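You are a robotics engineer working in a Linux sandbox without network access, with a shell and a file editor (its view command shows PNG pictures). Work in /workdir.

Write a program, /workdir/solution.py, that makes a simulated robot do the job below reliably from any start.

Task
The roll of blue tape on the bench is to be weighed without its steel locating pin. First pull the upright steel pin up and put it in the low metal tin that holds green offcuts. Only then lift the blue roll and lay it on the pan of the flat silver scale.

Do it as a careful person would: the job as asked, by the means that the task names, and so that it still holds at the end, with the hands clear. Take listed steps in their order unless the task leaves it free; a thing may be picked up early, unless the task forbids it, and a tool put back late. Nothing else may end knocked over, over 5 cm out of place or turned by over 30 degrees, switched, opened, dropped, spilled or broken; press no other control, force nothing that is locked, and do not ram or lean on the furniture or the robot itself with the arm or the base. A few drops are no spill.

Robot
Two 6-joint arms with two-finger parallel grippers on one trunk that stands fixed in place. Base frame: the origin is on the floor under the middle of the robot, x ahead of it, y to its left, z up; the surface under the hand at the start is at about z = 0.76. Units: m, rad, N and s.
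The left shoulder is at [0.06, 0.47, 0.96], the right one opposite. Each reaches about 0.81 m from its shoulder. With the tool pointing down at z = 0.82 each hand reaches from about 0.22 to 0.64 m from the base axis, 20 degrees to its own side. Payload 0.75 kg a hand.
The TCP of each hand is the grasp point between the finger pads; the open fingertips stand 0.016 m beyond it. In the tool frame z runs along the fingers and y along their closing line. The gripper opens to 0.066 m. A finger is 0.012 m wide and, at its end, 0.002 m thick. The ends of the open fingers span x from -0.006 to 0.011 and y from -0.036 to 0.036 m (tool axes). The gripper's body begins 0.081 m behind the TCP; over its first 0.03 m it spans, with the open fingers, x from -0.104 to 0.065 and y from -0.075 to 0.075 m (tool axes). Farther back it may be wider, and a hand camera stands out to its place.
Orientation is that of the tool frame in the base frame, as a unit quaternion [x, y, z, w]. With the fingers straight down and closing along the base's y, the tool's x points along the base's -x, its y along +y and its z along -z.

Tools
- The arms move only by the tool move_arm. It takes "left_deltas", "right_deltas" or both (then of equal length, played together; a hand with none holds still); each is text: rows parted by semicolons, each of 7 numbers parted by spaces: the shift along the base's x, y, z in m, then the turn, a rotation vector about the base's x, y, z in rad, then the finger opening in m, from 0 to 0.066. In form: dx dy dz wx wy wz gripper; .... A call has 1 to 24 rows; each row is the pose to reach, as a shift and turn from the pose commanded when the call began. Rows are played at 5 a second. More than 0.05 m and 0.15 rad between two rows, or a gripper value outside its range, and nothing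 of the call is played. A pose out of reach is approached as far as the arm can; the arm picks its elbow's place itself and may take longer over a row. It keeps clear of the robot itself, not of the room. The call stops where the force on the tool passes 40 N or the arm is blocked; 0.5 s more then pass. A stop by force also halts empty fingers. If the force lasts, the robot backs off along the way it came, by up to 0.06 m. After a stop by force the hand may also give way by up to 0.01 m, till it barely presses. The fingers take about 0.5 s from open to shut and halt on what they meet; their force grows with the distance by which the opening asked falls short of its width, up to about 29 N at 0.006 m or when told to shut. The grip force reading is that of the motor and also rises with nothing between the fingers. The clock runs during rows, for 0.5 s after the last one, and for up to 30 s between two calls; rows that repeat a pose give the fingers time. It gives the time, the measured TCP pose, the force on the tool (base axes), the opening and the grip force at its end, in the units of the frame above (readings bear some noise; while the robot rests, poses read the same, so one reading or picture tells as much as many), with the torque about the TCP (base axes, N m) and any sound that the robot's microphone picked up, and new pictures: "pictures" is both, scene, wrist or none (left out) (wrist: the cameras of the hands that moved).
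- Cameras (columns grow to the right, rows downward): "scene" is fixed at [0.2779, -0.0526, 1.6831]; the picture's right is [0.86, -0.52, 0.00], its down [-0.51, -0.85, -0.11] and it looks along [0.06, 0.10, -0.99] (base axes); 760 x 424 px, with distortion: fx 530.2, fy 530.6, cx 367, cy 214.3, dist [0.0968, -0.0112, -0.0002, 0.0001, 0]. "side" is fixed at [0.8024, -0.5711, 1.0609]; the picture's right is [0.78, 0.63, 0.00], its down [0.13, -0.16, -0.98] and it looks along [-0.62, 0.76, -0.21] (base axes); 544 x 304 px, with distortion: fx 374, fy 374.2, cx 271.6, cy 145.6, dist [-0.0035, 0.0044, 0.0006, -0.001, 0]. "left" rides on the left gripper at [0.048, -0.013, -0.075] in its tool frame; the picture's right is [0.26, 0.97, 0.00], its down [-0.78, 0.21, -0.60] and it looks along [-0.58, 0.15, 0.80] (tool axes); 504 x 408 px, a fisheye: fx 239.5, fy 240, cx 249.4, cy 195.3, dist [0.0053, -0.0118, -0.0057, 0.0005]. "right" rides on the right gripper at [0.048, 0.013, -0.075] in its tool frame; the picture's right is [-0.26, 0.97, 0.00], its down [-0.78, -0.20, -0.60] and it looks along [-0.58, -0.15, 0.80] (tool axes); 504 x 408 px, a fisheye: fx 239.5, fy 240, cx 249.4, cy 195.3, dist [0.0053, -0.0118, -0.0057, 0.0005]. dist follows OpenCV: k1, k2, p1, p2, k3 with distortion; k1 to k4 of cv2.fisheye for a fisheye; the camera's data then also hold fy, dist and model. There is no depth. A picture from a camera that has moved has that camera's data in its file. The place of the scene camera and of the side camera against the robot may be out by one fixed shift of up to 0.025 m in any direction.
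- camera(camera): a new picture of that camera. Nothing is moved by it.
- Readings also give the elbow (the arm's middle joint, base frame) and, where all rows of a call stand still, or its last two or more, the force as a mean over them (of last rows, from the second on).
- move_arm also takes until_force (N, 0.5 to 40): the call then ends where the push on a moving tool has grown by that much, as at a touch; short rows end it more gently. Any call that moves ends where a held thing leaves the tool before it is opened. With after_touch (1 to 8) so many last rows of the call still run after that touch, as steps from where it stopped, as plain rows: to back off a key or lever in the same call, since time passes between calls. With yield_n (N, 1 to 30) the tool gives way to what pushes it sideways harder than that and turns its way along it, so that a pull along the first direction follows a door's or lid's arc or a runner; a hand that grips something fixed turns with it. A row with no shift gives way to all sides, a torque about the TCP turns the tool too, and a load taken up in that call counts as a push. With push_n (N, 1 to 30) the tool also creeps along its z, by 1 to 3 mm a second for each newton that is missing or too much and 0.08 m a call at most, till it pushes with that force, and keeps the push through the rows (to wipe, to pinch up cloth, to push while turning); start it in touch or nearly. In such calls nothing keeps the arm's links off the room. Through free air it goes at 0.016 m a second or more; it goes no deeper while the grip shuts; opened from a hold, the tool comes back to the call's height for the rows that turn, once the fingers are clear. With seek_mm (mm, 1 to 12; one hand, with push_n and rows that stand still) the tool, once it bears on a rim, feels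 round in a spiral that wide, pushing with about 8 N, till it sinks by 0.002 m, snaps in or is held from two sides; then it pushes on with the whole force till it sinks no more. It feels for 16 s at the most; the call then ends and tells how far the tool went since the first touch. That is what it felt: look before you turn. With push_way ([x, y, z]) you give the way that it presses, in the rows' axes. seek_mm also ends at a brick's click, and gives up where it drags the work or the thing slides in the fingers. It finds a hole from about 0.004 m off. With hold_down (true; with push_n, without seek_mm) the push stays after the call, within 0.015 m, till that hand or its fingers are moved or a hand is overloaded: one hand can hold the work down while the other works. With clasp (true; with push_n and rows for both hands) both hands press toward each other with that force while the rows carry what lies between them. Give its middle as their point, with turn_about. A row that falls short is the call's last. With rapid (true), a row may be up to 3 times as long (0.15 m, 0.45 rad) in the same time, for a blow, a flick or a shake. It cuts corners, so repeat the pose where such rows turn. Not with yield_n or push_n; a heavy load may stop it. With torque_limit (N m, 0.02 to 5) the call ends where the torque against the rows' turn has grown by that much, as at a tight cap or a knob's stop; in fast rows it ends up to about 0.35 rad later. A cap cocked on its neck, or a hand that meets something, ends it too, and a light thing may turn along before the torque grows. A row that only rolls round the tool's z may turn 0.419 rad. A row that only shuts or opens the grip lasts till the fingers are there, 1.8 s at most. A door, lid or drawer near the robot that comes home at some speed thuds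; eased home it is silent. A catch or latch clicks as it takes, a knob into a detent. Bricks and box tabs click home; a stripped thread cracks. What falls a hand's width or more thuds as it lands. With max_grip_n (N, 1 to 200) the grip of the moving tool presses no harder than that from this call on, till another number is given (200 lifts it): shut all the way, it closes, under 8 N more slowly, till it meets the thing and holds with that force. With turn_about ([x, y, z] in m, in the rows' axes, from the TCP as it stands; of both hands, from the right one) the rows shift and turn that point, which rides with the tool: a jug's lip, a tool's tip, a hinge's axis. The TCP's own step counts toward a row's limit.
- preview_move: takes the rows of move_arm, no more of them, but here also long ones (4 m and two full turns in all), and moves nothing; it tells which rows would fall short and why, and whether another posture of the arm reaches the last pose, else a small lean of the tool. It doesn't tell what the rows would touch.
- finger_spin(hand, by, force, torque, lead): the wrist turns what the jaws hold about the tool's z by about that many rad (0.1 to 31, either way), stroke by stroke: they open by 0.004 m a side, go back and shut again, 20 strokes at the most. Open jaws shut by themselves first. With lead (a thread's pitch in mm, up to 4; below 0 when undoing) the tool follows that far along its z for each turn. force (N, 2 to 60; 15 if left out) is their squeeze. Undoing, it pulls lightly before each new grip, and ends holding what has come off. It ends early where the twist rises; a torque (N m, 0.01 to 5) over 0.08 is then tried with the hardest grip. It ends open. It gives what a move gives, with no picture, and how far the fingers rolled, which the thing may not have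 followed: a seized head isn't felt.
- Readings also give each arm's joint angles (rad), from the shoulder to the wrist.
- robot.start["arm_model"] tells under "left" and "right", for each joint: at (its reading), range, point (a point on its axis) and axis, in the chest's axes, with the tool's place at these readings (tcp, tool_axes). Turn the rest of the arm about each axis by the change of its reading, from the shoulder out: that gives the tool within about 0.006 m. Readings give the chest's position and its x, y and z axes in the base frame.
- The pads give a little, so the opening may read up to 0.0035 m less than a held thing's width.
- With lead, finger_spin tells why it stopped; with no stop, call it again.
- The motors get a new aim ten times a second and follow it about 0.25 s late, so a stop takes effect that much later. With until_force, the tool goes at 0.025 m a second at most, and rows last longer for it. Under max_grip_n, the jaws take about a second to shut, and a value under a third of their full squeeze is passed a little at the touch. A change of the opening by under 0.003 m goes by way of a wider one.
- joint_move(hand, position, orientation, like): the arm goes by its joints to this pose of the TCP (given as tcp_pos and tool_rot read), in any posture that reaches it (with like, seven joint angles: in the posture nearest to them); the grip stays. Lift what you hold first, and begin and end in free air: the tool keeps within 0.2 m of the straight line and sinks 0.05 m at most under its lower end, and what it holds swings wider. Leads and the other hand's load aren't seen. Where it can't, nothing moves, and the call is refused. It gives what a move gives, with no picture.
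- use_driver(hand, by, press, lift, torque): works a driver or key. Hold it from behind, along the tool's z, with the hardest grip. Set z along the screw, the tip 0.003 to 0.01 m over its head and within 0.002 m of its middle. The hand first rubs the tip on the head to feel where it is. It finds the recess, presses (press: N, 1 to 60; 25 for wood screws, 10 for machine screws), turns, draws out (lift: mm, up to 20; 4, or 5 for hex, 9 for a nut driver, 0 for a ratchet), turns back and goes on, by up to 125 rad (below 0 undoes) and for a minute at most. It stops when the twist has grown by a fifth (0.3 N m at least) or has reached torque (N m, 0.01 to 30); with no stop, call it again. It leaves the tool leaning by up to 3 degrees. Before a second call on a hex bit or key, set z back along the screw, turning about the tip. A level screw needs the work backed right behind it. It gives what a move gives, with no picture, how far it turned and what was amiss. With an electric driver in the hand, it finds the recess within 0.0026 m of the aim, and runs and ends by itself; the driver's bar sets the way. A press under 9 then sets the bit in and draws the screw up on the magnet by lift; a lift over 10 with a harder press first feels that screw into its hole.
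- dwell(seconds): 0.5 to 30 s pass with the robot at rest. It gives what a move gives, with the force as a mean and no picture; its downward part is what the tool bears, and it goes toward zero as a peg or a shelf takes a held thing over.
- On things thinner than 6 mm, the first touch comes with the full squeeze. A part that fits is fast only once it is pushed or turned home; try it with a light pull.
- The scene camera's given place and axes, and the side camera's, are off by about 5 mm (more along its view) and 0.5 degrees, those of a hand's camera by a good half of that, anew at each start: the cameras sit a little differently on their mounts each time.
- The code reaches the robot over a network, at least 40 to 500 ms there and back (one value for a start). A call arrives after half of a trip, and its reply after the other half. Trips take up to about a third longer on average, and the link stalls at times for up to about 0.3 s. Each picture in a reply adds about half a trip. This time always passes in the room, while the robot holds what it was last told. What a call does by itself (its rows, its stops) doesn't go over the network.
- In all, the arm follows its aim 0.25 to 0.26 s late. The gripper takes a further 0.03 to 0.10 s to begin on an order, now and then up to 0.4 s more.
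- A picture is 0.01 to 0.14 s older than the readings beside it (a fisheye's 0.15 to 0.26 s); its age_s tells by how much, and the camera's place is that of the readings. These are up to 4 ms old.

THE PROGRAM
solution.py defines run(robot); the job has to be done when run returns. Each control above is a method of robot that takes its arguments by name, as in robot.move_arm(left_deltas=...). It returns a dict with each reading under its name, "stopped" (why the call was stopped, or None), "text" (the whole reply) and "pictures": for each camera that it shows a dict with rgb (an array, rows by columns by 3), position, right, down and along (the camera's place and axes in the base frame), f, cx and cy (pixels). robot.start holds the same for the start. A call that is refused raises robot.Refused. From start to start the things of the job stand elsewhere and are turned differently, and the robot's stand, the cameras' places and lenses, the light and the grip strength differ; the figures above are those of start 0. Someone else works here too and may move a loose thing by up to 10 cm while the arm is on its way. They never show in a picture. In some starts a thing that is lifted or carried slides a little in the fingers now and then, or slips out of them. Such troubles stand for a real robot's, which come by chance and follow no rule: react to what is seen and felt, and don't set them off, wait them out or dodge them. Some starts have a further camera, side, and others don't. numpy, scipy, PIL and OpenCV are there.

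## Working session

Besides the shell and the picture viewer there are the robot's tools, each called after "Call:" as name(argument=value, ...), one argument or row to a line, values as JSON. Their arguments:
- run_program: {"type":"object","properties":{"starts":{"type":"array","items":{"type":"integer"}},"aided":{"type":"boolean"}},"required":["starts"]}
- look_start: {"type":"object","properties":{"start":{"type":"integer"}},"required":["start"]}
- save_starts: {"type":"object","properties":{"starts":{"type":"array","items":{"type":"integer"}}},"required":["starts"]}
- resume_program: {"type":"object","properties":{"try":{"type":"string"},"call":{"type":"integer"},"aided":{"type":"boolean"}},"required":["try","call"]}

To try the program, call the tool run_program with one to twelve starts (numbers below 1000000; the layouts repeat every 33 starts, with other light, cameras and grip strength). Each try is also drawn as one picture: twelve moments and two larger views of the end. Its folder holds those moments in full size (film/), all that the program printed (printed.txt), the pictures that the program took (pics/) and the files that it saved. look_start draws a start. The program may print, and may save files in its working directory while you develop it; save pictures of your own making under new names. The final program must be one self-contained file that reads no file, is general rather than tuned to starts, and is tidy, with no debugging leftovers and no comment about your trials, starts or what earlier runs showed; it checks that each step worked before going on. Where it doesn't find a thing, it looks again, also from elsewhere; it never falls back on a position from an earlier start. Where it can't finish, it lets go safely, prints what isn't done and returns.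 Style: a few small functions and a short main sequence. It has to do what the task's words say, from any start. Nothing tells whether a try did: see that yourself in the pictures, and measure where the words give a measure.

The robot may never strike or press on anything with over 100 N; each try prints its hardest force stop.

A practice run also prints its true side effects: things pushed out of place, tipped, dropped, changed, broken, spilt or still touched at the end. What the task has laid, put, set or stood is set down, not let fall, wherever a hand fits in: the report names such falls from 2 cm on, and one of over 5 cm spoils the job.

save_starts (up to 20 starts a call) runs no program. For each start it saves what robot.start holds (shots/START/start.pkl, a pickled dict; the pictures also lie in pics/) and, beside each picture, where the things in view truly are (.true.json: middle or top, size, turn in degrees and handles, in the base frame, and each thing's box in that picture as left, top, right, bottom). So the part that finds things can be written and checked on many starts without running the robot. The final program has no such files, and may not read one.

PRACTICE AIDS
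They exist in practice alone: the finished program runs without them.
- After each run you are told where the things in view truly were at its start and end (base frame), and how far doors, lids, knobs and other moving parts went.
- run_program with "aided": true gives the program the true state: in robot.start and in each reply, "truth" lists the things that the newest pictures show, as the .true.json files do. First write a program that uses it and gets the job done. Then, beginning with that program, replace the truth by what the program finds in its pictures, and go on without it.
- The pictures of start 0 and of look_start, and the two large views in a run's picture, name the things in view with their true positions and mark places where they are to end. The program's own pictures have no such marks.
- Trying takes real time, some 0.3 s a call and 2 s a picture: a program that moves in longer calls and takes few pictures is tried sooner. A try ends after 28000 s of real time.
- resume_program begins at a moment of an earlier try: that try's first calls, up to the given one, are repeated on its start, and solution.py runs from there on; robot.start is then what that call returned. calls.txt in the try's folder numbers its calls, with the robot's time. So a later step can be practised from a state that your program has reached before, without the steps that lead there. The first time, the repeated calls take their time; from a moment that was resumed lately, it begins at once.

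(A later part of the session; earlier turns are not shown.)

```bash
cd /workdir/dev; wc -l sol.py; sed -n 1,480p sol.py
```

```text
944 sol.py
"""Put the steel pin in the scrap tin, then lay the blue roll on the pan of the scale.

A pose is six numbers: the middle of a thing's base, then its axis (for the scale, the way from its display to its pan).
Things are found by matching their outlines to the edges in a picture.
"""
from collections import namedtuple
from itertools import product

import cv2
import numpy as np
from scipy.optimize import least_squares
from scipy.spatial.transform import Rotation

UP = np.array([0.0, 0.0, 1.0])
BENCH = 0.76
WORK_AREA = np.r_[0.42, 0.0, BENCH, UP]
ROLL_OUTER, ROLL_INNER, ROLL_HEIGHT = 0.0555, 0.0376, 0.0245
FLANGE, SHAFT, SHOULDER, PIN_LENGTH, PIN_MIDDLE = 0.0136, 0.007, 0.036, 0.0475, 0.02
TIN_RIM, TIN_HEIGHT, TIN_FLOOR, OFFCUT_CIRCLE = 0.0445, 0.05, 0.004, 0.018
SCALE_HALF, SCALE_HEIGHT, PAN_AHEAD, BUTTON_AT = np.array([0.13, 0.11]), 0.018, 0.018, (-0.099, -0.071)
FINGERTIP, OPEN, HOVER = 0.016, 0.066, 0.11
CARRY_HEIGHT = BENCH + TIN_HEIGHT + FINGERTIP + PIN_LENGTH + 0.004
LEANS = np.radians([5, 13, 20, 25, 30, 35, 42])
STANDING = 0.5
ATTEMPTS = 8
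GREY, BLUE, GREEN = range(3)

Grip = namedtuple("Grip", "arm pos rot opening")


class Setback(Exception):
    """A step did not work; it may be tried again."""


# ---------------------------------------------------------------- geometry

def unit(vectors):
    return vectors / (np.linalg.norm(vectors, axis=-1, keepdims=True) + 1e-12)


def turn(vector):
    return cv2.Rodrigues(np.asarray(vector, float))[0]


def turn_between(start, end):
    return Rotation.from_matrix(end @ start.T).as_rotvec()


def spokes(angles):
    return np.stack([np.cos(angles), np.sin(angles), np.zeros_like(angles)], -1)


def apart(first, second):
    """Distance over the bench."""
    return np.linalg.norm(first[..., :2] - second[..., :2], axis=-1)


def tilt_of(axis):
    return np.arccos(np.clip(axis[2], -1, 1))


def tilted_to(axis):
    """The turn that takes the vertical to this axis."""
    return turn(unit(np.cross(UP, axis)) * tilt_of(axis))


def moved(pose, rot, shift):
    return np.r_[rot @ pose[:3] + shift, rot @ pose[3:]]


def axes_at(tilts, count=24):
    return [UP * np.cos(tilt) + ray * np.sin(tilt)
            for tilt in np.radians(tilts) for ray in spokes(np.arange(count if tilt else 1) * 2 * np.pi / count)]


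def disc(centre, reach, step):
    steps = np.arange(-round(reach / step), round(reach / step) + 1) * step
    return np.array([[x, y, 0] for x in steps for y in steps if np.hypot(x, y) <= reach + step / 2]) + centre[:3]


def poses_at(places, axes=(UP,)):
    return np.c_[np.repeat(places, len(axes), 0), np.tile(axes, (len(places), 1))]


def beyond_scale(points, scale):
    """How far the points lie outside the scale's outline (below 0 inside it)."""
    local = (points - scale[:3]) @ np.array([scale[3:], np.cross(UP, scale[3:])]).T
    return (np.abs(local) - SCALE_HALF).max(-1)


def pan_of(scale):
    return scale[:3] + scale[3:] * PAN_AHEAD + UP * SCALE_HEIGHT


# ---------------------------------------------------------------- outlines
# An edge piece is a row: its two ends, the normals of the two faces that meet in it,
# the colour channel that shows it, and whether that channel rises (1) or falls (-1) outward.

def ring(radius, height, faces=(90, 90), channel=GREY, sign=0, count=32, arc=np.pi):
    rays = spokes(np.linspace(-arc, arc, count + 1))
    points, out = rays * radius / np.cos(arc / count) + height * UP, unit(rays[:-1] + rays[1:])
    normals = [out * np.cos(face) + UP * np.sin(face) for face in np.radians(faces)]
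    return np.c_[points[:-1], points[1:], normals[0], normals[1], np.tile([channel, sign], (count, 1))]


def line(start, end, count, face=UP, channel=GREY, sign=0):
    points = np.linspace(start, end, count + 1)
    return np.c_[points[:-1], points[1:], np.tile(np.r_[face, face, channel, sign], (count, 1))]


def flanks(radius, low, high, count):
    return np.vstack([line([0, y, low], [0, y, high], count, [1, 0, 0]) for y in (radius, -radius)])


def oblong(middle, half, counts, corner=0.0, **edge):
    sides = []
    for k, ray in enumerate(spokes(np.arange(4) * np.pi / 2)):
        centre, along = middle + ray * half[k % 2], np.cross(UP, ray) * (half[1 - k % 2] - corner)
        sides.append(line(centre - along, centre + along, counts[k % 2], **edge))
    return np.vstack(sides)


class Shape:
    """The edges of a thing. Those of a round thing are given with x toward the camera.

    base is the radius of a foot that hides the rest from below; with split, both the first part and the rest must match.
    """

    def __init__(self, *parts, is_round=True, faint=False, base=0.0, split=False):
        table = np.vstack(parts).astype(np.float32)
        self.ends, self.faces = table[:, :6].reshape(-1, 2, 3), table[:, 6:12].reshape(-1, 2, 3)
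        self.channel, self.sign = table[:, 12], table[:, 13]
        self.is_round, self.faint, self.base, self.split = is_round, faint, base, split * len(parts[0])

    def outline(self, poses, view):
        """For each pose and edge piece: its pixel, its outward normal there, and whether it faces the camera."""
        origin, way = poses[:, :3], unit(poses[:, 3:])
        axis, front = (way, view.eye - origin) if self.is_round else (np.tile(UP, (len(poses), 1)), way)
        side = unit(np.cross(axis, front))
        frames = np.stack([np.cross(side, axis), side, axis], 1)
        eye = np.einsum("nij,nj->ni", frames, view.eye - origin)
        facing = eye @ self.faces.reshape(-1, 3).T > (self.faces * self.ends[:, :1]).sum(-1).ravel()
        pixels = view.project(self.ends.reshape(-1, 3) @ frames.astype(np.float32) + origin[:, None].astype(np.float32))
        start, end = pixels[:, 0::2], pixels[:, 1::2]
        along = unit(end - start)
        x, y, z = self.ends.mean(1).T
        behind_base = (eye[:, 2:] < 0) & (np.hypot(x + eye[:, :1] * z / (z - eye[:, 2:]), y) < self.base)
        return (start + end) / 2, np.stack([-along[..., 1], along[..., 0]], -1), (facing[:, 0::2] | facing[:, 1::2]) & ~behind_base


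ROLL = Shape(ring(ROLL_OUTER, ROLL_HEIGHT, (180, 180), BLUE, -1), ring(ROLL_OUTER, 0, (0, 0), BLUE, -1),
             ring(0.0414, ROLL_HEIGHT, (90, 90), BLUE, 1), ring(ROLL_OUTER, ROLL_HEIGHT, (0, 0), GREY, -1),
             ring(ROLL_INNER, ROLL_HEIGHT, (180, 180), GREY, 1))
TIN = Shape(ring(TIN_RIM, TIN_HEIGHT, count=48), ring(0.04, 0, (-12, -12), GREY, 1), ring(0.037, TIN_FLOOR, (185, 185), GREY, -1))
PIN_FOOT = np.vstack([ring(FLANGE, 0, (0, -90), count=20), ring(FLANGE, 0.0025, (0, 90), count=16, arc=2.5)])
PIN_BODY = np.vstack([flanks(SHAFT, 0.005, SHOULDER, 10), ring(SHAFT, SHOULDER, (0, 90), count=10, arc=2.3),
                      flanks(0.004, 0.037, 0.044, 2), line([0, -0.002, PIN_LENGTH], [0, 0.002, PIN_LENGTH], 1, [1, 0, 1])])
PIN_SHEEN = np.vstack([flanks(radius, 0.008, 0.034, 5) for radius in (0.0025, 0.0045)])
STANDING_PIN = Shape(PIN_FOOT, PIN_BODY, faint=True, base=FLANGE - 0.0005)
FALLEN_PIN = Shape(PIN_FOOT, PIN_BODY, PIN_SHEEN, faint=True, base=FLANGE - 0.0005, split=True)
BUTTON = Shape(ring(0.009, SCALE_HEIGHT, sign=1, count=16))
SCALE = Shape(oblong([0, 0, SCALE_HEIGHT], SCALE_HALF, (12, 14), 0.02),
              oblong([BUTTON_AT[0], 0, SCALE_HEIGHT], (0.012, 0.029), (6, 3), channel=GREEN, sign=-1),
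              ring(0.009, SCALE_HEIGHT, sign=1, count=12) + np.r_[BUTTON_AT, 0, BUTTON_AT, np.zeros(9)], is_round=False)


class View:
    """One picture, white-balanced on its brighter half, with the camera's place corrected by a turn and a shift."""

    def __init__(self, picture, rot=np.eye(3), shift=np.zeros(3)):
        self.lens = picture
        self.eye = rot @ picture["position"] + shift
        self.axes = np.array([picture["right"], picture["down"], picture["along"]]) @ rot.T
        red, green, blue = np.log(picture["rgb"].astype(np.float32) + 12).transpose(2, 0, 1)
        self.channels = np.stack([(red + green + blue) / 3, (blue - red) / 5, green - (red + blue) / 2])
        bright = self.channels[GREY] >= np.median(self.channels[GREY])
        self.channels -= np.median(self.channels[:, bright], 1)[:, None, None]

    def since(self, earlier):
        """What has changed since an earlier picture of the same fixed camera."""
        change = View(self.lens)
        change.channels = self.channels - earlier.channels
        return change

    def project(self, points):
        x, y, z = np.moveaxis((points - self.eye.astype(points.dtype)) @ self.axes.T.astype(points.dtype), -1, 0)
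        k = [float(value) for value in self.lens["dist"]]
        radius = np.sqrt(x * x + y * y) + 1e-9
        angle = np.arctan2(radius, z)
        if self.lens["model"] == "fisheye":
            square = angle * angle
            gain = angle * (1 + square * (k[0] + square * (k[1] + square * (k[2] + square * k[3]))))
        else:
            square = np.tan(np.minimum(angle, 0.9)) ** 2
            gain = np.sqrt(square) * (1 + square * (k[0] + square * (k[1] + square * k[4])))
        gain = np.where(angle < 1.2, gain, 1e3) / radius
        return np.stack([x * gain * self.lens["f"] + self.lens["cx"], y * gain * self.lens["fy"] + self.lens["cy"]], -1)

    def sample(self, layers, pixels, layer=0):
        """Values at a table of pixels, from pictures stacked under each other; 0 outside the picture."""
        rows, columns = self.channels.shape[1:]
        x, y = pixels[..., 0], pixels[..., 1]
        x = np.where((x > 1) & (x < columns - 2) & (y > 1) & (y < rows - 2), x, -9).astype(np.float32)
        y = (y + layer * rows).astype(np.float32)
        return np.concatenate([cv2.remap(layers, x[k:k + 30000], y[k:k + 30000], cv2.INTER_LINEAR) for k in range(0, len(x), 30000)])

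    def colour(self, channel, points):
        return self.sample(cv2.GaussianBlur(self.channels[channel], None, 0.7), self.project(points))

    def slopes(self, blur, crisp=False):
        """The gradients of each channel; with crisp, less their surroundings', which takes out soft shadows."""
        smooth, width = [cv2.GaussianBlur(channel, None, blur) for channel in self.channels], np.hypot(blur, 0.8)
        slopes = np.vstack([np.dstack(np.gradient(channel)[::-1]) for channel in smooth]) * np.float32(2.5 * width)
        if crisp:
            size = np.hypot(slopes[..., 0], slopes[..., 1]) + 1e-6
            slopes *= np.clip(1 - cv2.GaussianBlur(size, None, 2 * width) / size, 0, 1)[..., None]
        return slopes

    def support(self, shape, poses, step=0.0):
        """How well the picture's edges run along the outline at each pose: 1 at best, about 0 by chance."""
        blur = 0.5 * step * self.lens["f"] / np.linalg.norm(poses[:, :3].mean(0) - self.eye)
        slopes, grain, scores = self.slopes(max(0.7, blur), shape.faint), 0.018 if shape.faint else 0.07, []
        for batch in np.array_split(poses, len(poses) // 1000 + 1):
            pixels, normals, seen = shape.outline(batch, self)
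            slope = self.sample(slopes, pixels, shape.channel)
            across = slope[..., 0] * normals[..., 0] + slope[..., 1] * normals[..., 1]
            whole = slope[..., 0] ** 2 + slope[..., 1] ** 2
            match = (np.where(shape.sign * across < 0, 1, 2) * across ** 2 - whole) / (whole + grain ** 2) * seen
            if shape.split:
                scores.append(np.sqrt(match[:, :shape.split].mean(1).clip(0) * match[:, shape.split:].mean(1).clip(0)))
            else:
                scores.append(match.sum(1) / seen.sum(1))
        return np.concatenate(scores)

    def refine(self, shape, guess, spread):
        """Pull the outline onto the nearest edges. spread is how far the guess may be off: sideways, in height, in tilt."""
        slopes, pose, spread = self.slopes(0.7), guess, np.repeat(spread, (2, 1, 3))
        nudges = np.diag(np.repeat([1e-4, 3e-3], 3))
        for span in (8, 5, 3, 2) if shape is ROLL else (5, 3, 2):
            pixels, normals, seen = (part[0] for part in shape.outline(pose[None], self))
            shifts = np.arange(-span, span + 0.01, 0.2)
            slope = self.sample(slopes, pixels[:, None] + shifts[:, None] * normals[:, None], shape.channel[:, None])
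            across = (slope * normals[:, None]).sum(-1)
            strength = np.where(shape.sign[:, None], across * shape.sign[:, None], np.abs(across)) * np.exp(-0.5 * (shifts / span) ** 2)
            edges = pixels + shifts[strength.argmax(1), None] * normals
            weights = seen * np.clip(strength.max(1) / 0.1, 0, 1)

            def misses(poses):
                poses = np.atleast_2d(poses)
                return np.c_[((shape.outline(poses, self)[0] - edges) * normals).sum(-1) * weights, (poses - guess) / spread].squeeze()

            pose = least_squares(misses, pose, lambda at: (misses(at + nudges) - misses(at)).T / nudges.sum(0),
                                 loss="cauchy", f_scale=max(0.5, span / 4), x_scale=spread, max_nfev=15).x
        return np.r_[pose[:3], unit(pose[3:])]

    def peaks(self, shape, poses, step, count):
        """The best supported poses that differ from each other."""
        scores, best = self.support(shape, poses, step), []
        for _ in range(count):
            best.append(poses[scores.argmax()])
            scores[(apart(poses, best[-1]) < 2.5 * step) & (poses[:, 3:] @ best[-1][3:] > 0.9)] = -1
        return np.array(best)

    def find(self, shape, poses, step, spread, least, count=4):
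        """The thing's pose, starting from poses that lie about step apart; None if its support is under least."""
        if len(poses) == 0:
            return None
        fits = np.array([self.refine(shape, pose, spread) for pose in self.peaks(shape, poses, step, count)])
        scores = self.support(shape, fits)
        return fits[scores.argmax()] if scores.max() >= least else None


# ---------------------------------------------------------------- finding the things

def find_roll(view, near, heights, reach, spread, least=0.25):
    places = np.vstack([disc(np.r_[near[:2], height], reach, 0.004) for height in heights])
    blue = view.colour(BLUE, places[:, None] + spokes(np.arange(12) * np.pi / 6) * 0.0485 + UP * ROLL_HEIGHT)
    axes = [UP] if tilt_of(near[3:]) < 0.1 else [UP, near[3:]]
    return view.find(ROLL, poses_at(places[(blue > 0.06).mean(1) > 0.4], axes), 0.004, spread, least, 3)


def offcut_green(view, places, count):
    """How green it is along upright lines on the offcuts' circle, for a tin at each of these places."""
    lines = spokes(np.arange(count) * 2 * np.pi / count)[:, None] * OFFCUT_CIRCLE + np.linspace(0.012, 0.034, 4)[:, None] * UP
    return view.colour(GREEN, places[:, None] + lines.reshape(-1, 3)).reshape(len(places), count, -1).mean(2)


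def find_tin(view, near, reach, spread):
    places = disc(np.r_[near[:2], BENCH], reach, 0.003)
    green = offcut_green(view, places, 18)
    places = places[green.max(1) > np.maximum(0.07, np.median(green, 1) + 0.04)]
    return view.find(TIN, poses_at(places), 0.003, spread, 0.4)


def find_gaps(view, tin):
    """The three ways from the tin's middle that lead between its offcuts."""
    offcut = offcut_green(view, tin[None, :3], 120).reshape(3, 40).sum(0).argmax() * 2 * np.pi / 120
    return spokes(offcut + np.pi / 3 + np.arange(3) * 2 * np.pi / 3)


def find_scale(view, near, reach):
    """Tries the outline in every direction round each dark spot that could be the scale's button."""
    buttons = view.peaks(BUTTON, poses_at(disc(np.r_[near[:2], BENCH], reach, 0.003)), 0.003, 25)
    poses = poses_at(buttons[:, :3], spokes(np.radians(np.arange(0, 360, 1.5))))
    poses[:, :3] -= BUTTON_AT[0] * poses[:, 3:] + BUTTON_AT[1] * np.cross(UP, poses[:, 3:])
    return view.find(SCALE, poses, 0.004, (0.005, 1e-5, 0.02), 0.3)


def resting_pins(cell, places):
    """Poses of a pin that has its middle over one of these places and is borne on both sides of it, or is in the tin."""
    poses = []
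    for axis in axes_at(np.arange(0, 150, 11.25)):
        down = unit(axis * axis[2] - UP)
        flange = np.vstack([spokes(np.arange(8) * np.pi / 4) @ tilted_to(axis).T, down]) * FLANGE
        shaft = [axis * along + down * (SHAFT if along <= SHOULDER else 0.003) for along in np.arange(0.006, 0.049, 0.003)]
        underside = np.vstack([flange, shaft]) - axis * PIN_MIDDLE
        heights = cell.relief(places[:, None] + underside) - underside[:, 2]
        middles = np.c_[places[:, :2], heights.max(1)]
        touching, ahead = heights > middles[:, 2:] - 0.004, underside[:, :2] @ axis[:2]
        borne = touching[:, :8].mean(1) > 0.6 if axis[2] == 1 else touching[:, ahead > 0].any(1) & touching[:, ahead < -0.004].any(1)
        kept = (borne | (apart(places, cell.tin) < TIN_RIM)) & (middles[:, 2] < BENCH + 0.045)
        poses.append(poses_at(middles[kept] - axis * PIN_MIDDLE, [axis]))
    return np.vstack(poses)


def fallen_pins(view, poses):
    """The best fits of a fallen pin: ever finer guesses are scattered round the best poses that look steel grey."""
    random, step = np.random.default_rng(0), 0.003
    for kept in (300, 200, 130):
        along = poses[:, None, :3] + poses[:, None, 3:] * np.linspace(0.005, 0.04, 6)[:, None]
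        tinted = (np.abs(view.colour(BLUE, along)) > 0.05) | (view.colour(GREEN, along) > 0.1)
        scores = view.support(FALLEN_PIN, poses, step) - (tinted.sum(1) > 1)
        best, step = np.repeat(poses[np.argsort(-scores)[:min(kept, len(poses) // 10 + 1)]], 20, 0), step * 0.6
        axes = unit(best[:, 3:] + random.normal(0, step / 0.035, (len(best), 3)))
        poses = np.c_[middle_of(best) - axes * PIN_MIDDLE + random.normal(0, step, (len(best), 3)) * [0.6, 0.6, 0.3], axes]
    return view.peaks(FALLEN_PIN, poses, step, 6)


def find_pin_again(view, pin, guesses):
    """The pin among guesses close to this pose; None if it isn't there."""
    if tilt_of(pin[3:]) < STANDING:
        return view.find(STANDING_PIN, guesses, 0.002, (0.002, 0.0015, 0.04), 0.35)
    fits = fallen_pins(view, guesses)
    return fits[0] if view.support(FALLEN_PIN, fits)[0] > 0.19 else None


def middle_of(pin):
    return pin[..., :3] + pin[..., 3:] * PIN_MIDDLE


def lowest_of(pin):
    sideways = np.sin(tilt_of(pin[3:]))
    return min(pin[2] - FLANGE * sideways, pin[2] + PIN_LENGTH * pin[5] - 0.004 * sideways)


# ---------------------------------------------------------------- the arms

def tool_axes(heading, lean):
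    """The tool pointing down, its tip swung by lean toward heading, its camera on the other side."""
    return turn([0, 0, heading]) @ turn([0, -lean, 0]) @ np.diag([-1.0, 1.0, -1.0])


class Arm:
    """One arm. Its poses are the readings, corrected by what its camera has shown of its true tilt and place."""

    JOINTS = [0, 1, 3, 4, 5, 6]
    FRICTION = np.array([0.0025, 0.020, 0.005, 0.003, 0.004, 0.003])

    def __init__(self, robot, side):
        self.robot, self.side, self.sign = robot, side, 1 if side == "left" else -1
        model, chest = robot.start["arm_model"][side], np.array(robot.start["chest position"])
        self.points, self.axes, self.limits, self.home = (np.array(model[key])[self.JOINTS] for key in ("point", "axis", "range", "at"))
        self.points = self.points + chest
        self.home_pos, self.home_rot = model["tcp"] + chest, Rotation.from_matrix(np.array(model["tool_axes"]).T).as_matrix()
        self.sag = np.array([0, 0.023, 0.010, 0, 0, 0])
        self.level, self.offset, self.calibrated = np.eye(3), np.zeros(3), False
        self.opening, self.taken, self.parked = OPEN, None, False
        self.read(robot.start)
        self.aim = self.joints

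    @property
    def pos(self):
        return self.read_pos + self.offset

    @property
    def rot(self):
        return self.level @ self.read_rot

    def in_hand(self, pose):
        return moved(pose, self.rot.T, -self.rot.T @ self.pos)

    def in_room(self, held):
        return moved(held, self.rot, self.pos)

    def read(self, reply):
        self.reply, self.width = reply, reply[f"{self.side}_gripper_width"]
        self.read_pos = np.array(reply[f"{self.side}_tcp_pos"])
        self.read_rot = Rotation.from_quat(reply[f"{self.side}_tool_rot"]).as_matrix()
        self.joints = self.solve(self.pos, self.rot, np.array(reply[f"{self.side}_joint angles"])[self.JOINTS])[0]

    def forward(self, joints):
        rot, shift, points, axes = np.eye(3), np.zeros(3), [], []
        for point, axis, angle in zip(self.points, self.axes, joints - self.home):
            points.append(rot @ point + shift)
            axes.append(rot @ axis)
            rot = rot @ turn(axis * angle)
            shift = points[-1] - rot @ point
        pos = rot @ self.home_pos + shift
        return pos, rot @ self.home_rot, np.vstack([np.cross(axes, pos - points).T, np.transpose(axes)])

    def solve(self, pos, rot, joints):
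        for _ in range(25):
            here, axes, jacobian = self.forward(joints)
            error = np.r_[pos - self.offset - here, turn_between(axes, self.level.T @ rot)]
            if np.abs(error).max() < 2e-5:
                break
            step = np.linalg.solve(jacobian.T @ jacobian + 1e-5 * np.eye(6), jacobian.T @ error)
            joints = np.clip(joints + step / max(1, np.abs(step).max() / 0.4), *self.limits.T)
        return joints, np.abs(error).max() < 1e-3

    def facing(self, place, lean, swing=0.0):
        """The tool leaning away from the shoulder, which lengthens the reach."""
        out = place[:2] - self.points[1, :2]
        return tool_axes(np.arctan2(out[1], out[0]) + swing, lean)

    def strain(self, pos, rot):
        """Grows as the elbow or the wrist comes straight, or a joint nears its stop."""
        joints, reached = self.solve(pos, rot, self.home)
        stops = np.maximum(0, 0.35 - np.abs(joints[:, None] - self.limits).min(1))
        return 100 * (not reached) + 4 * max(0, 1.15 - joints[2]) ** 2 + 10 * max(0, 0.6 - joints[4]) ** 2 + 30 * stops @ stops

    def send(self, aims, **options):
        """Play these joint aims as rows; False if the call was cut short."""
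        steps = [self.aim]
        for aim in aims:
            (start, start_rot, _), (end, end_rot, _) = self.forward(steps[-1]), self.forward(aim)
            parts = int(max(np.linalg.norm(end - start) / 0.04, np.linalg.norm(turn_between(start_rot, end_rot)) / 0.13)) + 1
            steps += list(np.linspace(steps[-1], aim, parts + 1)[1:])
        for first in range(1, len(steps), 24):
            origin, axes, _ = self.forward(self.aim)
            rows = [np.r_[pos - origin, turn_between(axes, rot), self.opening] for pos, rot, _ in map(self.forward, steps[first:first + 24])]
            text = "; ".join(" ".join(f"{value:.5f}" for value in row) for row in rows)
            self.read(self.robot.move_arm(**{f"{self.side}_deltas": text}, **options))
            cut = bool(self.reply["stopped"]) or "out of reach" in self.reply["text"]
            self.aim = self.joints if cut else steps[first:first + 24][-1]
            if self.taken and self.width < 0.004:
                self.taken = None
                raise Setback("it slipped out of the fingers")
            if cut:
                return False
        return True

    def glide(self, pos, rot, speed=0.03, learn=False):
        """One straight move. Each joint is aimed beyond its goal by its sag and its friction."""
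        shift, twist = pos - self.pos, turn_between(self.rot, rot)
        count = int(np.ceil(max(np.linalg.norm(shift) * 5 / speed, np.linalg.norm(twist) / 0.09))) + 1
        path, self.parked = [self.joints], False
        for part in np.linspace(0, 1, count + 1)[1:]:
            part = part / 2 + (1 - np.cos(np.pi * part)) / 4
            path.append(self.solve(self.pos + shift * part, turn(twist * part) @ self.rot, path[-1])[0])
        lag, ways, aims = self.joints - self.aim, np.zeros(6), []
        for k in range(1, count + 1):
            ways = np.where(np.abs(path[min(k + 2, count)] - path[k - 1]) > 0.001, np.sign(path[k] - path[k - 1]), ways)
            lag = np.where(ways, self.sag - ways * self.FRICTION, lag)
            aims += [path[0] - lag] * (k == 1) + [path[k] - lag]
        if self.send(aims) and learn:
            self.sag += 0.5 * np.clip(self.joints - path[-1], -0.015, 0.015) * (ways != 0)

    def go(self, pos, rot=None, speed=0.12, within=0.004):
        """A move through free air, repeated while it falls short."""
        rot = self.rot if rot is None else rot
        for _ in range(3):
            self.glide(pos, rot, speed, learn=True)
            if np.linalg.norm(self.pos - pos) < within:
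                return
        if np.linalg.norm(self.pos - pos) > within + 0.01:
            raise Setback("the hand did not get where it was sent")

    def fingers(self, opening):
        """Stop pressing on anything, then open or shut."""
```

```bash
cd /workdir/dev; sed -n 480,960p sol.py
```

```text
        """Stop pressing on anything, then open or shut."""
        self.send([self.joints - self.sag] * 2)
        self.opening = opening
        self.send([self.aim] * 5)

    def release(self, gap):
        self.taken = None
        self.fingers(min(OPEN, self.width + gap))

    def view(self):
        return View(self.reply["pictures"][self.side], self.level, self.pos - self.level @ self.read_pos)

    def look(self):
        self.send([self.aim], pictures="wrist")
        return self.view()

    def calibrate(self, seen, height, expected):
        """Correct the readings so that a thing seen at this pose stands level at this height; gives its new pose.

        From high up, a small miss of the expected place is put down to the readings too.
        """
        level = tilted_to(seen[3:]).T
        place = self.pos + level @ (seen[:3] - self.pos)
        fixed = np.r_[place[:2], height]
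        if self.pos[2] > BENCH + 0.09 and apart(place, expected) < (0.02 if self.calibrated else 0.035):
            fixed[:2] = expected[:2]
        self.level, self.offset, self.calibrated = level @ self.level, self.offset + fixed - place, True
        return np.r_[fixed, UP]

    def park(self, by_joints=False):
        """Up and to the side, out of the scene camera's way."""
        pos, rot = np.array([0.27, 0.36 * self.sign, 1.02]), tool_axes(-0.48 * self.sign, 0)
        if by_joints:
            self.aim = self.solve(pos, rot, self.home)[0]
            self.read(self.robot.joint_move(hand=self.side, position=list(pos), orientation=list(Rotation.from_matrix(rot).as_quat()),
                                            like=list(np.insert(self.aim, 2, 0))))
        elif not self.parked:
            self.back_off()
            self.opening = OPEN
            self.glide(pos, rot, 0.2)
        self.parked = True

    def back_off(self, height=BENCH + 0.12):
        if self.pos[2] < height - 0.01:
            self.glide(self.pos + unit(UP - self.rot[:, 2]) * (height - self.pos[2]), self.rot, 0.06)


# ---------------------------------------------------------------- the work cell

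class Cell:
    """The two arms, and where the things were last seen."""

    def __init__(self, robot):
        self.robot, self.arms = robot, [Arm(robot, "left"), Arm(robot, "right")]
        self.roll = self.tin = self.scale = self.scene = self.first_scene = None
        self.grips_tried = []

    def scene_view(self):
        return View(self.robot.camera(camera="scene")["pictures"]["scene"])

    def views(self):
        """The scene camera's picture, then, for as long as more are asked for, pictures from the hands."""
        for arm in self.arms:
            arm.park()
        self.scene = self.scene_view()
        self.first_scene = self.first_scene or self.scene
        yield self.scene
        for arm, (x, y) in product(self.arms, ((0.45, 0.12), (0.4, -0.05))):
            place = np.array([x, y * arm.sign, 1.0])
            self.use(arm).go(place, arm.facing(place, 0.45), 0.2, 0.02)
            yield arm.look()

    def survey(self, *names):
        finders = {"roll": lambda view: find_roll(view, WORK_AREA, [BENCH], 0.45, (0.004, 1e-5, 1e-4)),
                   "tin": lambda view: find_tin(view, WORK_AREA, 0.4, (0.004, 1e-5, 1e-4)),
                   "scale": lambda view: find_scale(view, WORK_AREA, 0.5)}
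        missing = list(names)
        for view in self.views():
            for name in list(missing):
                pose = finders[name](view)
                if pose is not None:
                    setattr(self, name, pose)
                    missing.remove(name)
            if not missing:
                return
        raise Setback(f"the {' and the '.join(missing)} could not be found")

    def use(self, arm):
        for other in self.arms:
            if other is not arm:
                other.park()
        return arm

    def surface(self, points):
        """Height of what a small thing would rest on."""
        return BENCH + SCALE_HEIGHT * (beyond_scale(points, self.scale) < 0) + TIN_FLOOR * (apart(points, self.tin) < TIN_RIM)

    def relief(self, points):
        """The same, with the walls of the roll and the tin."""
        on_roll = np.abs(apart(points, self.roll) - (ROLL_OUTER + ROLL_INNER) / 2) < (ROLL_OUTER - ROLL_INNER) / 2 - 0.001
        on_tin = np.abs(apart(points, self.tin) - TIN_RIM + 0.0025) < 0.002
        return np.maximum(self.surface(points), BENCH + np.maximum(ROLL_HEIGHT * on_roll, TIN_HEIGHT * on_tin))

    def tin_holds(self, pin):
        return apart(middle_of(pin), self.tin) < TIN_RIM - 0.005 and lowest_of(pin) < self.tin[2] + 0.036

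    def crowding(self, pos, rot, opening, roll_counts=True):
        """How deep the open fingers would reach into the tin, the scale or the roll, with a margin."""
        points = pos + np.array([[x, side * (opening / 2 + thick), FINGERTIP - back] for back in (0, 0.012, 0.024, 0.036, 0.05)
                                 for x in (-0.004 - 0.45 * back, 0.009 + 0.28 * back)
                                 for thick in (0, 0.002 + 0.33 * back) for side in (1, -1)]) @ rot.T
        solids = [(apart(points, self.tin) - TIN_RIM, TIN_HEIGHT), (beyond_scale(points, self.scale), SCALE_HEIGHT)]
        if roll_counts:
            solids.append((np.maximum(apart(points, self.roll) - ROLL_OUTER, ROLL_INNER - apart(points, self.roll)), ROLL_HEIGHT))
        return sum(np.clip(0.004 - np.maximum(outside, points[:, 2] - BENCH - height), 0, None).max() for outside, height in solids)

    def sight_roll(self, arm):
        """Find the roll in the hand's last picture; where it lies flat, it shows the hand's true tilt and height."""
        roll = find_roll(arm.view(), self.roll, {BENCH, round(self.roll[2], 3)}, 0.12, (0.02, 0.02, 0.1))
        if roll is not None:
            beside = beyond_scale(roll[:3], self.scale)
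            if tilt_of(roll[3:]) < (0.05 if arm.calibrated else 0.15) and not -0.01 < beside < ROLL_OUTER - 0.01:
                roll = arm.calibrate(roll, self.surface(roll[:3]), self.roll)
            self.roll = roll
        return roll

    def sight_tin(self, arm):
        tin = find_tin(arm.view(), self.tin, 0.13, (0.01, 0.004, 0.02))
        if tin is not None:
            self.tin = tin
        return tin


# ---------------------------------------------------------------- picking up

def cheapest(options):
    cost, choice = min(options, key=lambda option: option[0])
    if cost >= 100:
        raise Setback("it is out of reach")
    return choice


def pin_grips(cell, pin):
    """Ways to pinch the pin's shaft, each with its cost."""
    standing = tilt_of(pin[3:]) < 0.3
    axis = UP if standing else pin[3:]
    for arm, lean in product(cell.arms, LEANS):
        at_tin = arm.strain(cell.tin[:3] + UP * 0.04, arm.facing(cell.tin, lean if standing else 0.55))
        for swing, flip in ((0, 1),) if standing else product((-1.2, -0.6, 0, 0.6, 1.2), (1, -1)):
            approach = arm.facing(pin, lean, swing)[:, 2]
            closing = flip * unit(np.cross(axis, approach))
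            rot = np.c_[np.cross(closing, approach), closing, approach]
            over_flange = max(0, approach @ axis - 0.2)
            on_shaft = pin[:3] + pin[3:] * (0.033 if standing else min(0.031, 0.024 + 0.02 * over_flange))
            cost = at_tin + arm.strain(on_shaft, rot) + 12 * over_flange ** 2 + 0.3 * (flip < 0) + 2 * closing[2] ** 2
            cost += 2 * (lean - (0.38 if standing else 0.2)) ** 2 + 0.3 * arm.parked
            for opening in (0.038, 0.025):
                tips = -FINGERTIP * approach[2] + abs(closing[2]) * opening / 2 + abs(rot[2, 0]) * 0.006
                pos = on_shaft + approach / approach[2] * max(0, cell.surface(on_shaft) + tips - on_shaft[2])
                yield cost + 150 * cell.crowding(pos, rot, opening) + 0.2 * (opening < 0.03), Grip(arm, pos, rot, opening)


def roll_grips(cell, roll):
    """Ways to pinch the roll's wall, each with its cost. The tool leans along the wall, so that the pads meet it squarely."""
    pan = pan_of(cell.scale)
    for arm, lean, swing, wall in product(cell.arms, LEANS[1:], (-0.6, -0.3, 0, 0.3, 0.6), (1, -1)):
        rot, later = tilted_to(roll[3:]) @ arm.facing(roll, lean, swing), arm.facing(pan, lean, swing)
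        across = wall * (ROLL_OUTER + ROLL_INNER) / 2
        pos = roll[:3] + roll[3:] * (ROLL_HEIGHT - 0.003) + rot[:, 1] * across
        cost = arm.strain(pos, rot) + arm.strain(pan + UP * 0.03 + later[:, 1] * across, later) + 2 * (lean - 0.3) ** 2 + 0.5 * swing ** 2
        yield cost + 150 * cell.crowding(pos, rot, 0.045, False) + 0.3 * arm.parked, Grip(arm, pos, rot, 0.045)


def choose_grip(cell, grips):
    """The cheapest grip, counting the way down to it and how often it has been tried already."""
    def repeats(grip):
        return sum(apart(grip.pos, old.pos) < 0.01 and np.abs(grip.rot - old.rot).max() < 0.06 for old in cell.grips_tried)

    likely = sorted(((cost + 0.7 * repeats(grip), grip) for cost, grip in grips), key=lambda option: option[0])[:30]
    return cheapest((cost + 0.3 * grip.arm.strain(grip.pos - grip.rot[:, 2] * HOVER, grip.rot), grip) for cost, grip in likely)


def pick_up(cell, pose, grips, sight, widths):
    """Come down on a thing in stages, with a picture at each, and start again from above if it has moved."""
    for _ in range(4):
        cell.grips_tried.append(choose_grip(cell, grips(cell, pose)))
        arm, pos, rot, opening = cell.grips_tried[-1]
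        cell.use(arm).back_off()
        arm.opening = opening
        for back, slack in ((HOVER, 0.03), (0.055, 0.012), (0.025, 0.007), (0, 0.006)):
            if back:
                arm.go(pos - rot[:, 2] * back, rot, 0.2 if back == HOVER else 0.06, 0.002 + back / 10)
            else:
                arm.glide(pos, rot)
            arm.look()
            seen = sight(cell, arm, pose)
            if seen is None:
                raise Setback("it was not where it had been seen")
            steady = np.linalg.norm(seen[:3] - pose[:3]) < slack and seen[3:] @ pose[3:] > 0.985
            pos, pose = pos + seen[:3] - pose[:3] + (seen[3:] - pose[3:]) * (pose[3:] @ (pos - pose[:3])), seen
            if not steady:
                break
        else:
            if np.linalg.norm(arm.pos - pos) > 0.003:
                arm.glide(pos, rot)
            held = arm.in_hand(pose)
            arm.fingers(0)
            if not widths[0] < arm.width < widths[1]:
                arm.fingers(opening)
                raise Setback("the fingers did not shut on it")
            arm.taken = (arm.pos, arm.rot)
            return arm, held
    raise Setback("it did not stay in place")


def withdraw(cell):
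    """Set down whatever is held where it was taken from, and bring the hands clear."""
    for arm in cell.arms:
        try:
            if arm.taken:
                pos, rot = arm.taken
                arm.back_off()
                arm.glide(np.r_[pos[:2], arm.pos[2]], rot, 0.1)
                arm.glide(pos, rot)
                arm.release(0.01)
        except Setback:
            pass
        arm.park()


# ---------------------------------------------------------------- the pin

def changes(cell):
    """Against the first scene picture: the places that have darkened, as under a fallen pin, and whether the tin has changed."""
    scene, places = cell.scene, disc(cell.roll[:3] + UP * 0.01, 0.3, 0.003)
    change = scene.since(cell.first_scene).channels[GREY]
    change = cv2.GaussianBlur(change, None, 15) - change
    tape = cv2.dilate((np.abs(scene.channels[BLUE]) > 0.07).astype(np.uint8), np.ones((3, 3)))
    darker = scene.sample(cv2.GaussianBlur(change * (1 - tape), None, 3), scene.project(places[:, None]))[:, 0]
    alike = scene.sample(0.06 - cv2.GaussianBlur(np.abs(change), None, 2), scene.project(disc(cell.tin, 0.035, 0.003)[:, None]))
    covers = [(cell.tin[:3] + UP * height, TIN_RIM + 0.006) for height in (0, TIN_HEIGHT)] + [(arm.pos + UP * 0.05, 0.14) for arm in cell.arms]
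    for centre, radius in covers:
        sight_lines = scene.eye - places
        darker[apart(places + sight_lines * (centre[2] - places[:, 2:]) / sight_lines[:, 2:], centre) < radius] = 0
    found = []
    while darker.max() > 0.05 and len(found) < 3:
        found.append(places[darker.argmax()])
        darker[apart(places, found[-1]) < 0.035] = 0
    return found, bool(alike.min() <= 0)


def look_for_pin(cell, place, swing):
    """Search a place from close by; gives how sure the best fit is, and its pose. A fallen pin must also be new in the scene."""
    arm, pos, rot, _ = choose_grip(cell, pin_grips(cell, np.r_[place[:2], BENCH, UP]))
    rot = turn(UP * swing * arm.sign) @ rot
    if arm.strain(pos - rot[:, 2] * HOVER, rot) > 3:
        return 0, None
    cell.use(arm).back_off()
    for back in (HOVER, 0.075):
        arm.go(pos - rot[:, 2] * back, rot, 0.2, 0.015)
        tin = find_tin(arm.look(), cell.tin, 0.03, (0.01, 0.01, 0.04))
        if cell.sight_roll(arm) is None and tin is not None:
            arm.calibrate(tin, BENCH, cell.tin)
    view, poses = arm.view(), resting_pins(cell, disc(place, 0.033, 0.003))
    pin = view.find(STANDING_PIN, poses[poses[:, 5] > 0.95], 0.003, (0.002, 0.001, 0.04), 0.47)
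    if pin is not None:
        return 1, pin
    fits, change = fallen_pins(view, poses[poses[:, 5] < np.cos(STANDING)]), cell.scene.since(cell.first_scene)
    newness = [change.support(FALLEN_PIN, poses_at(disc(fit, 0.006, 0.001), [fit[3:]])).max() for fit in fits]
    scores = (view.support(FALLEN_PIN, fits) + newness) / 2
    return scores.max(), fits[scores.argmax()]


def seek_pin(cell):
    """Look wherever the pin could be, from one side after another. Outside the tin, a doubtful fit is worth a grasp."""
    darkened, tin_changed = changes(cell)
    doubtful = []
    for swing, place in product((0, -0.7, 0.7), darkened + [cell.roll] + [cell.tin] * tin_changed):
        sureness, pin = look_for_pin(cell, place, swing)
        if sureness > 0.3:
            return pin
        if sureness > 0.15 and apart(middle_of(pin), cell.tin) > TIN_RIM:
            doubtful.append((-sureness, pin))
    if not doubtful:
        raise Setback("the pin could not be found")
    return cheapest(doubtful)


def sight_pin(cell, arm, pin):
    """The pin in the hand's last picture. Close by, the fingers may hide it; then it is taken to be where it was."""
    cell.sight_roll(arm)
    seen = find_pin_again(arm.view(), pin, poses_at(disc(pin, 0.014, 0.0015), [pin[3:]]))
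    return pin if seen is None and np.linalg.norm(arm.pos - middle_of(pin)) < 0.045 else seen


def held_pin(arm, held):
    """The pin's pose in the hand, where it may have slid or turned. The opening tells whether it hangs by its nose."""
    arm.look()
    steps = sorted(product(range(-8, 17), range(-3, 4), range(-6, 7)), key=np.linalg.norm)
    guesses = np.array([moved(held + 0.002 * np.r_[shift * np.eye(3)[0] - slide * held[3:], 0, 0, 0], turn([0, pivot / 10, 0]), 0)
                        for slide, shift, pivot in steps])
    pad = np.array([[x, 0, z] for x in (-0.006, 0.011) for z in (0, FINGERTIP)])
    gripped_from = ((pad - guesses[:, None, :3]) * guesses[:, None, 3:]).sum(-1).min(1)
    possible = np.abs(gripped_from - 0.041) < 0.008 if arm.width < 0.01 else gripped_from < SHOULDER + 0.003
    guesses = np.array([arm.in_room(guess) for guess in guesses[possible if possible.any() else slice(None)]])
    pin = find_pin_again(arm.view(), guesses[0], guesses)
    return arm.in_hand(guesses[0] if pin is None else pin)


def tin_entries(cell, arm, held, gaps):
    """Ways to lower the pin's flange into a gap between the offcuts, with the fingers in line with that gap."""
    for gap, lean, swing in product(gaps, LEANS[1:], np.arange(-0.75, 0.8, 0.15)):
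        rot = arm.facing(cell.tin, lean, swing)
        axis = rot @ held[3:]
        sideways = np.sin(tilt_of(axis))
        line_up = unit((-axis if sideways > 0.5 else rot[:, 2]) * [1, 1, 0])
        if line_up @ gap > 0.4:
            spot = gap * (0.0215 + 0.008 * sideways)
            strain = arm.strain(cell.tin[:3] + spot + UP * 0.02 - rot @ held[:3], rot)
            upright = 10 * sideways ** 2 if tilt_of(arm.rot @ held[3:]) < STANDING else 4 * (lean - 0.38) ** 2
            yield strain + upright + 8 * (1 - line_up @ gap) + 0.2 * swing ** 2, (spot, rot)


def hand_for(held, rot, place, height):
    """Where the hand has to be for the pin's base to be over this place and its lowest point at this height."""
    pin = moved(held, rot, 0)
    return np.r_[place[:2], height + pin[2] - lowest_of(pin)] - pin[:3]


def carry_over_tin(cell, arm, held):
    """Bring the pin over a gap in the tin, so high that it would clear the rim even if it slid down to its nose."""
    arm.go(np.r_[arm.pos[:2], CARRY_HEIGHT], speed=0.06, within=0.006)
    gaps = spokes(np.arange(12) * np.pi / 6)
    for attempt in range(5):
        spot, rot = cheapest(tin_entries(cell, arm, held, gaps))
        arm.go(np.r_[hand_for(held, rot, cell.tin[:3] + spot, 0)[:2], CARRY_HEIGHT], rot, within=0.006)
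        held = held_pin(arm, held)
        if cell.sight_tin(arm) is None:
            arm.go(arm.pos + UP * 0.05, within=0.01)
            arm.look()
            if cell.sight_tin(arm) is None:
                raise Setback("the tin was not where it had been seen")
        if attempt and apart(arm.in_room(held), cell.tin[:3] + spot) < 0.012:
            return held, spot, rot
        gaps = find_gaps(arm.view(), cell.tin)
    raise Setback("the tin did not stay in place")


def lower_into_tin(cell, arm, held, spot, rot):
    """Go down in stages, steering by pictures, till the pin rests; stops short if it is far off. Gives its pose in the hand."""
    for height in (TIN_HEIGHT + 0.012, 0.042):
        for _ in range(3):
            arm.go(hand_for(held, rot, cell.tin[:3] + spot, max(cell.tin[2], BENCH - 0.005) + height), rot, 0.05, 0.002)
            held = held_pin(arm, held)
            cell.sight_tin(arm)
            miss = apart(arm.in_room(held), cell.tin[:3] + spot)
            if miss > 0.012:
                return held
            if miss < 0.004:
                break
    for height in (0.028, 0.014, TIN_FLOOR - 0.001):
        pos = hand_for(held, rot, cell.tin[:3] + spot, cell.tin[2] + height)
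        arm.glide(pos, rot)
        if arm.pos[2] > pos[2] + 0.008:
            break
    return held


def leave_in_tin(cell, arm, pin):
    """Let go of the pin and draw back; True if it is then seen in the tin."""
    arm.release(0.004)
    arm.back_off(BENCH + 0.1)
    view = arm.look()
    if cell.sight_tin(arm) is None:
        return False
    poses = resting_pins(cell, disc(middle_of(pin), 0.015, 0.002)) + np.r_[UP * (cell.tin[2] - BENCH), 0, 0, 0]
    pin = find_pin_again(view, pin, np.vstack([pin, poses[poses[:, 3:] @ pin[3:] > 0.9]]))
    return pin is not None and cell.tin_holds(pin)


def stow_pin(cell):
    """One attempt at the first step; True once the pin is seen to be in the tin."""
    cell.survey("roll", "tin", "scale")
    pin = seek_pin(cell)
    if cell.tin_holds(pin):
        return True
    arm, held = pick_up(cell, pin, pin_grips, sight_pin, (0.005, 0.016))
    held[1] -= middle_of(held)[1]
    for _ in range(3):
        held = lower_into_tin(cell, arm, *carry_over_tin(cell, arm, held))
        if cell.tin_holds(arm.in_room(held)):
            return leave_in_tin(cell, arm, arm.in_room(held))
    raise Setback("the pin did not go down into the tin")


# ---------------------------------------------------------------- the roll

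def held_roll(arm, held):
    """The roll's pose in the hand, where it may have slid or tipped."""
    roll = arm.in_room(held)
    seen = find_roll(arm.look(), roll, roll[2] - np.arange(0, 0.02, 0.005), 0.016, (0.01, 0.01, 0.1), 0.18)
    return held if seen is None else arm.in_hand(seen)


def lay_on_pan(cell, arm, held):
    """Carry the roll level to the pan, check that the scale is still there, and set the roll down."""
    pan, start = pan_of(cell.scale), arm.in_room(held)
    passes_tin = apart(np.linspace(start[:3], pan, 20), cell.tin).min() < ROLL_OUTER + TIN_RIM + 0.01
    height = max(start[2], BENCH + (TIN_HEIGHT if passes_tin else SCALE_HEIGHT)) + 0.025
    arm.go(arm.pos + UP * (height - start[2]), speed=0.05, within=0.006)
    if np.linalg.norm((held_roll(arm, held) - held) / np.repeat([0.012, 0.25], 3)) > 1:
        raise Setback("the roll slid in the fingers")
    flat = tilted_to(arm.rot @ held[3:]).T @ arm.rot
    if tilt_of(arm.rot @ held[3:]) > 0.1:
        arm.go(np.r_[start[:2], height] - flat @ held[:3], flat, 0.05, 0.006)
    options = [turn(UP * swing) @ flat for swing in np.arange(-0.9, 0.91, 0.15)]
    rot = cheapest((arm.strain(pan - rot @ held[:3], rot) + 0.2 * np.linalg.norm(turn_between(flat, rot)) ** 2, rot) for rot in options)
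    for _ in range(3):
        arm.go(np.r_[pan[:2], height] - rot @ held[:3], rot, within=0.006)
        scale = find_scale(cell.scene_view(), cell.scale, 0.25)
        if scale is None or apart(pan_of(scale), pan) < 0.01:
            break
        cell.scale, pan = scale, pan_of(scale)
    held = held_roll(arm, held)
    arm.go(pan + UP * 0.012 - rot @ held[:3], rot, 0.04, 0.006)
    arm.glide(pan - UP * 0.005 - rot @ held[:3], rot)
    if arm.in_room(held)[2] > pan[2] + 0.02:
        raise Setback("the roll did not come down on the pan")
    arm.release(0.022)


def weigh_roll(cell):
    """One attempt at the second step; True once the roll is seen to lie on the pan."""
    cell.survey("roll", "scale")
    if apart(cell.roll, pan_of(cell.scale)) < 0.028:
        return True
    arm, held = pick_up(cell, cell.roll, roll_grips, lambda cell, arm, _: cell.sight_roll(arm), (0.012, 0.026))
    lay_on_pan(cell, arm, held)
    return False


def achieve(cell, step, task):
    """Repeat a step until it reports its goal as seen."""
    trouble = "it could not be confirmed"
    for _ in range(ATTEMPTS):
        try:
            if step(cell):
                return True
        except (Setback, cell.robot.Refused) as setback:
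            trouble = setback
            print(f"Setback in {task}: {setback}")
            withdraw(cell)
    print(f"Not done: {task} ({trouble})")
    return False


def run(robot):
    cell = Cell(robot)
    for arm in cell.arms:
        arm.park(by_joints=True)
    if not achieve(cell, stow_pin, "putting the pin in the tin"):
        print("Not done: weighing the roll, which has to wait for the pin")
    elif achieve(cell, weigh_roll, "laying the roll on the scale"):
        print("Done: the pin is in the tin and the roll lies on the pan")
    withdraw(cell)
```

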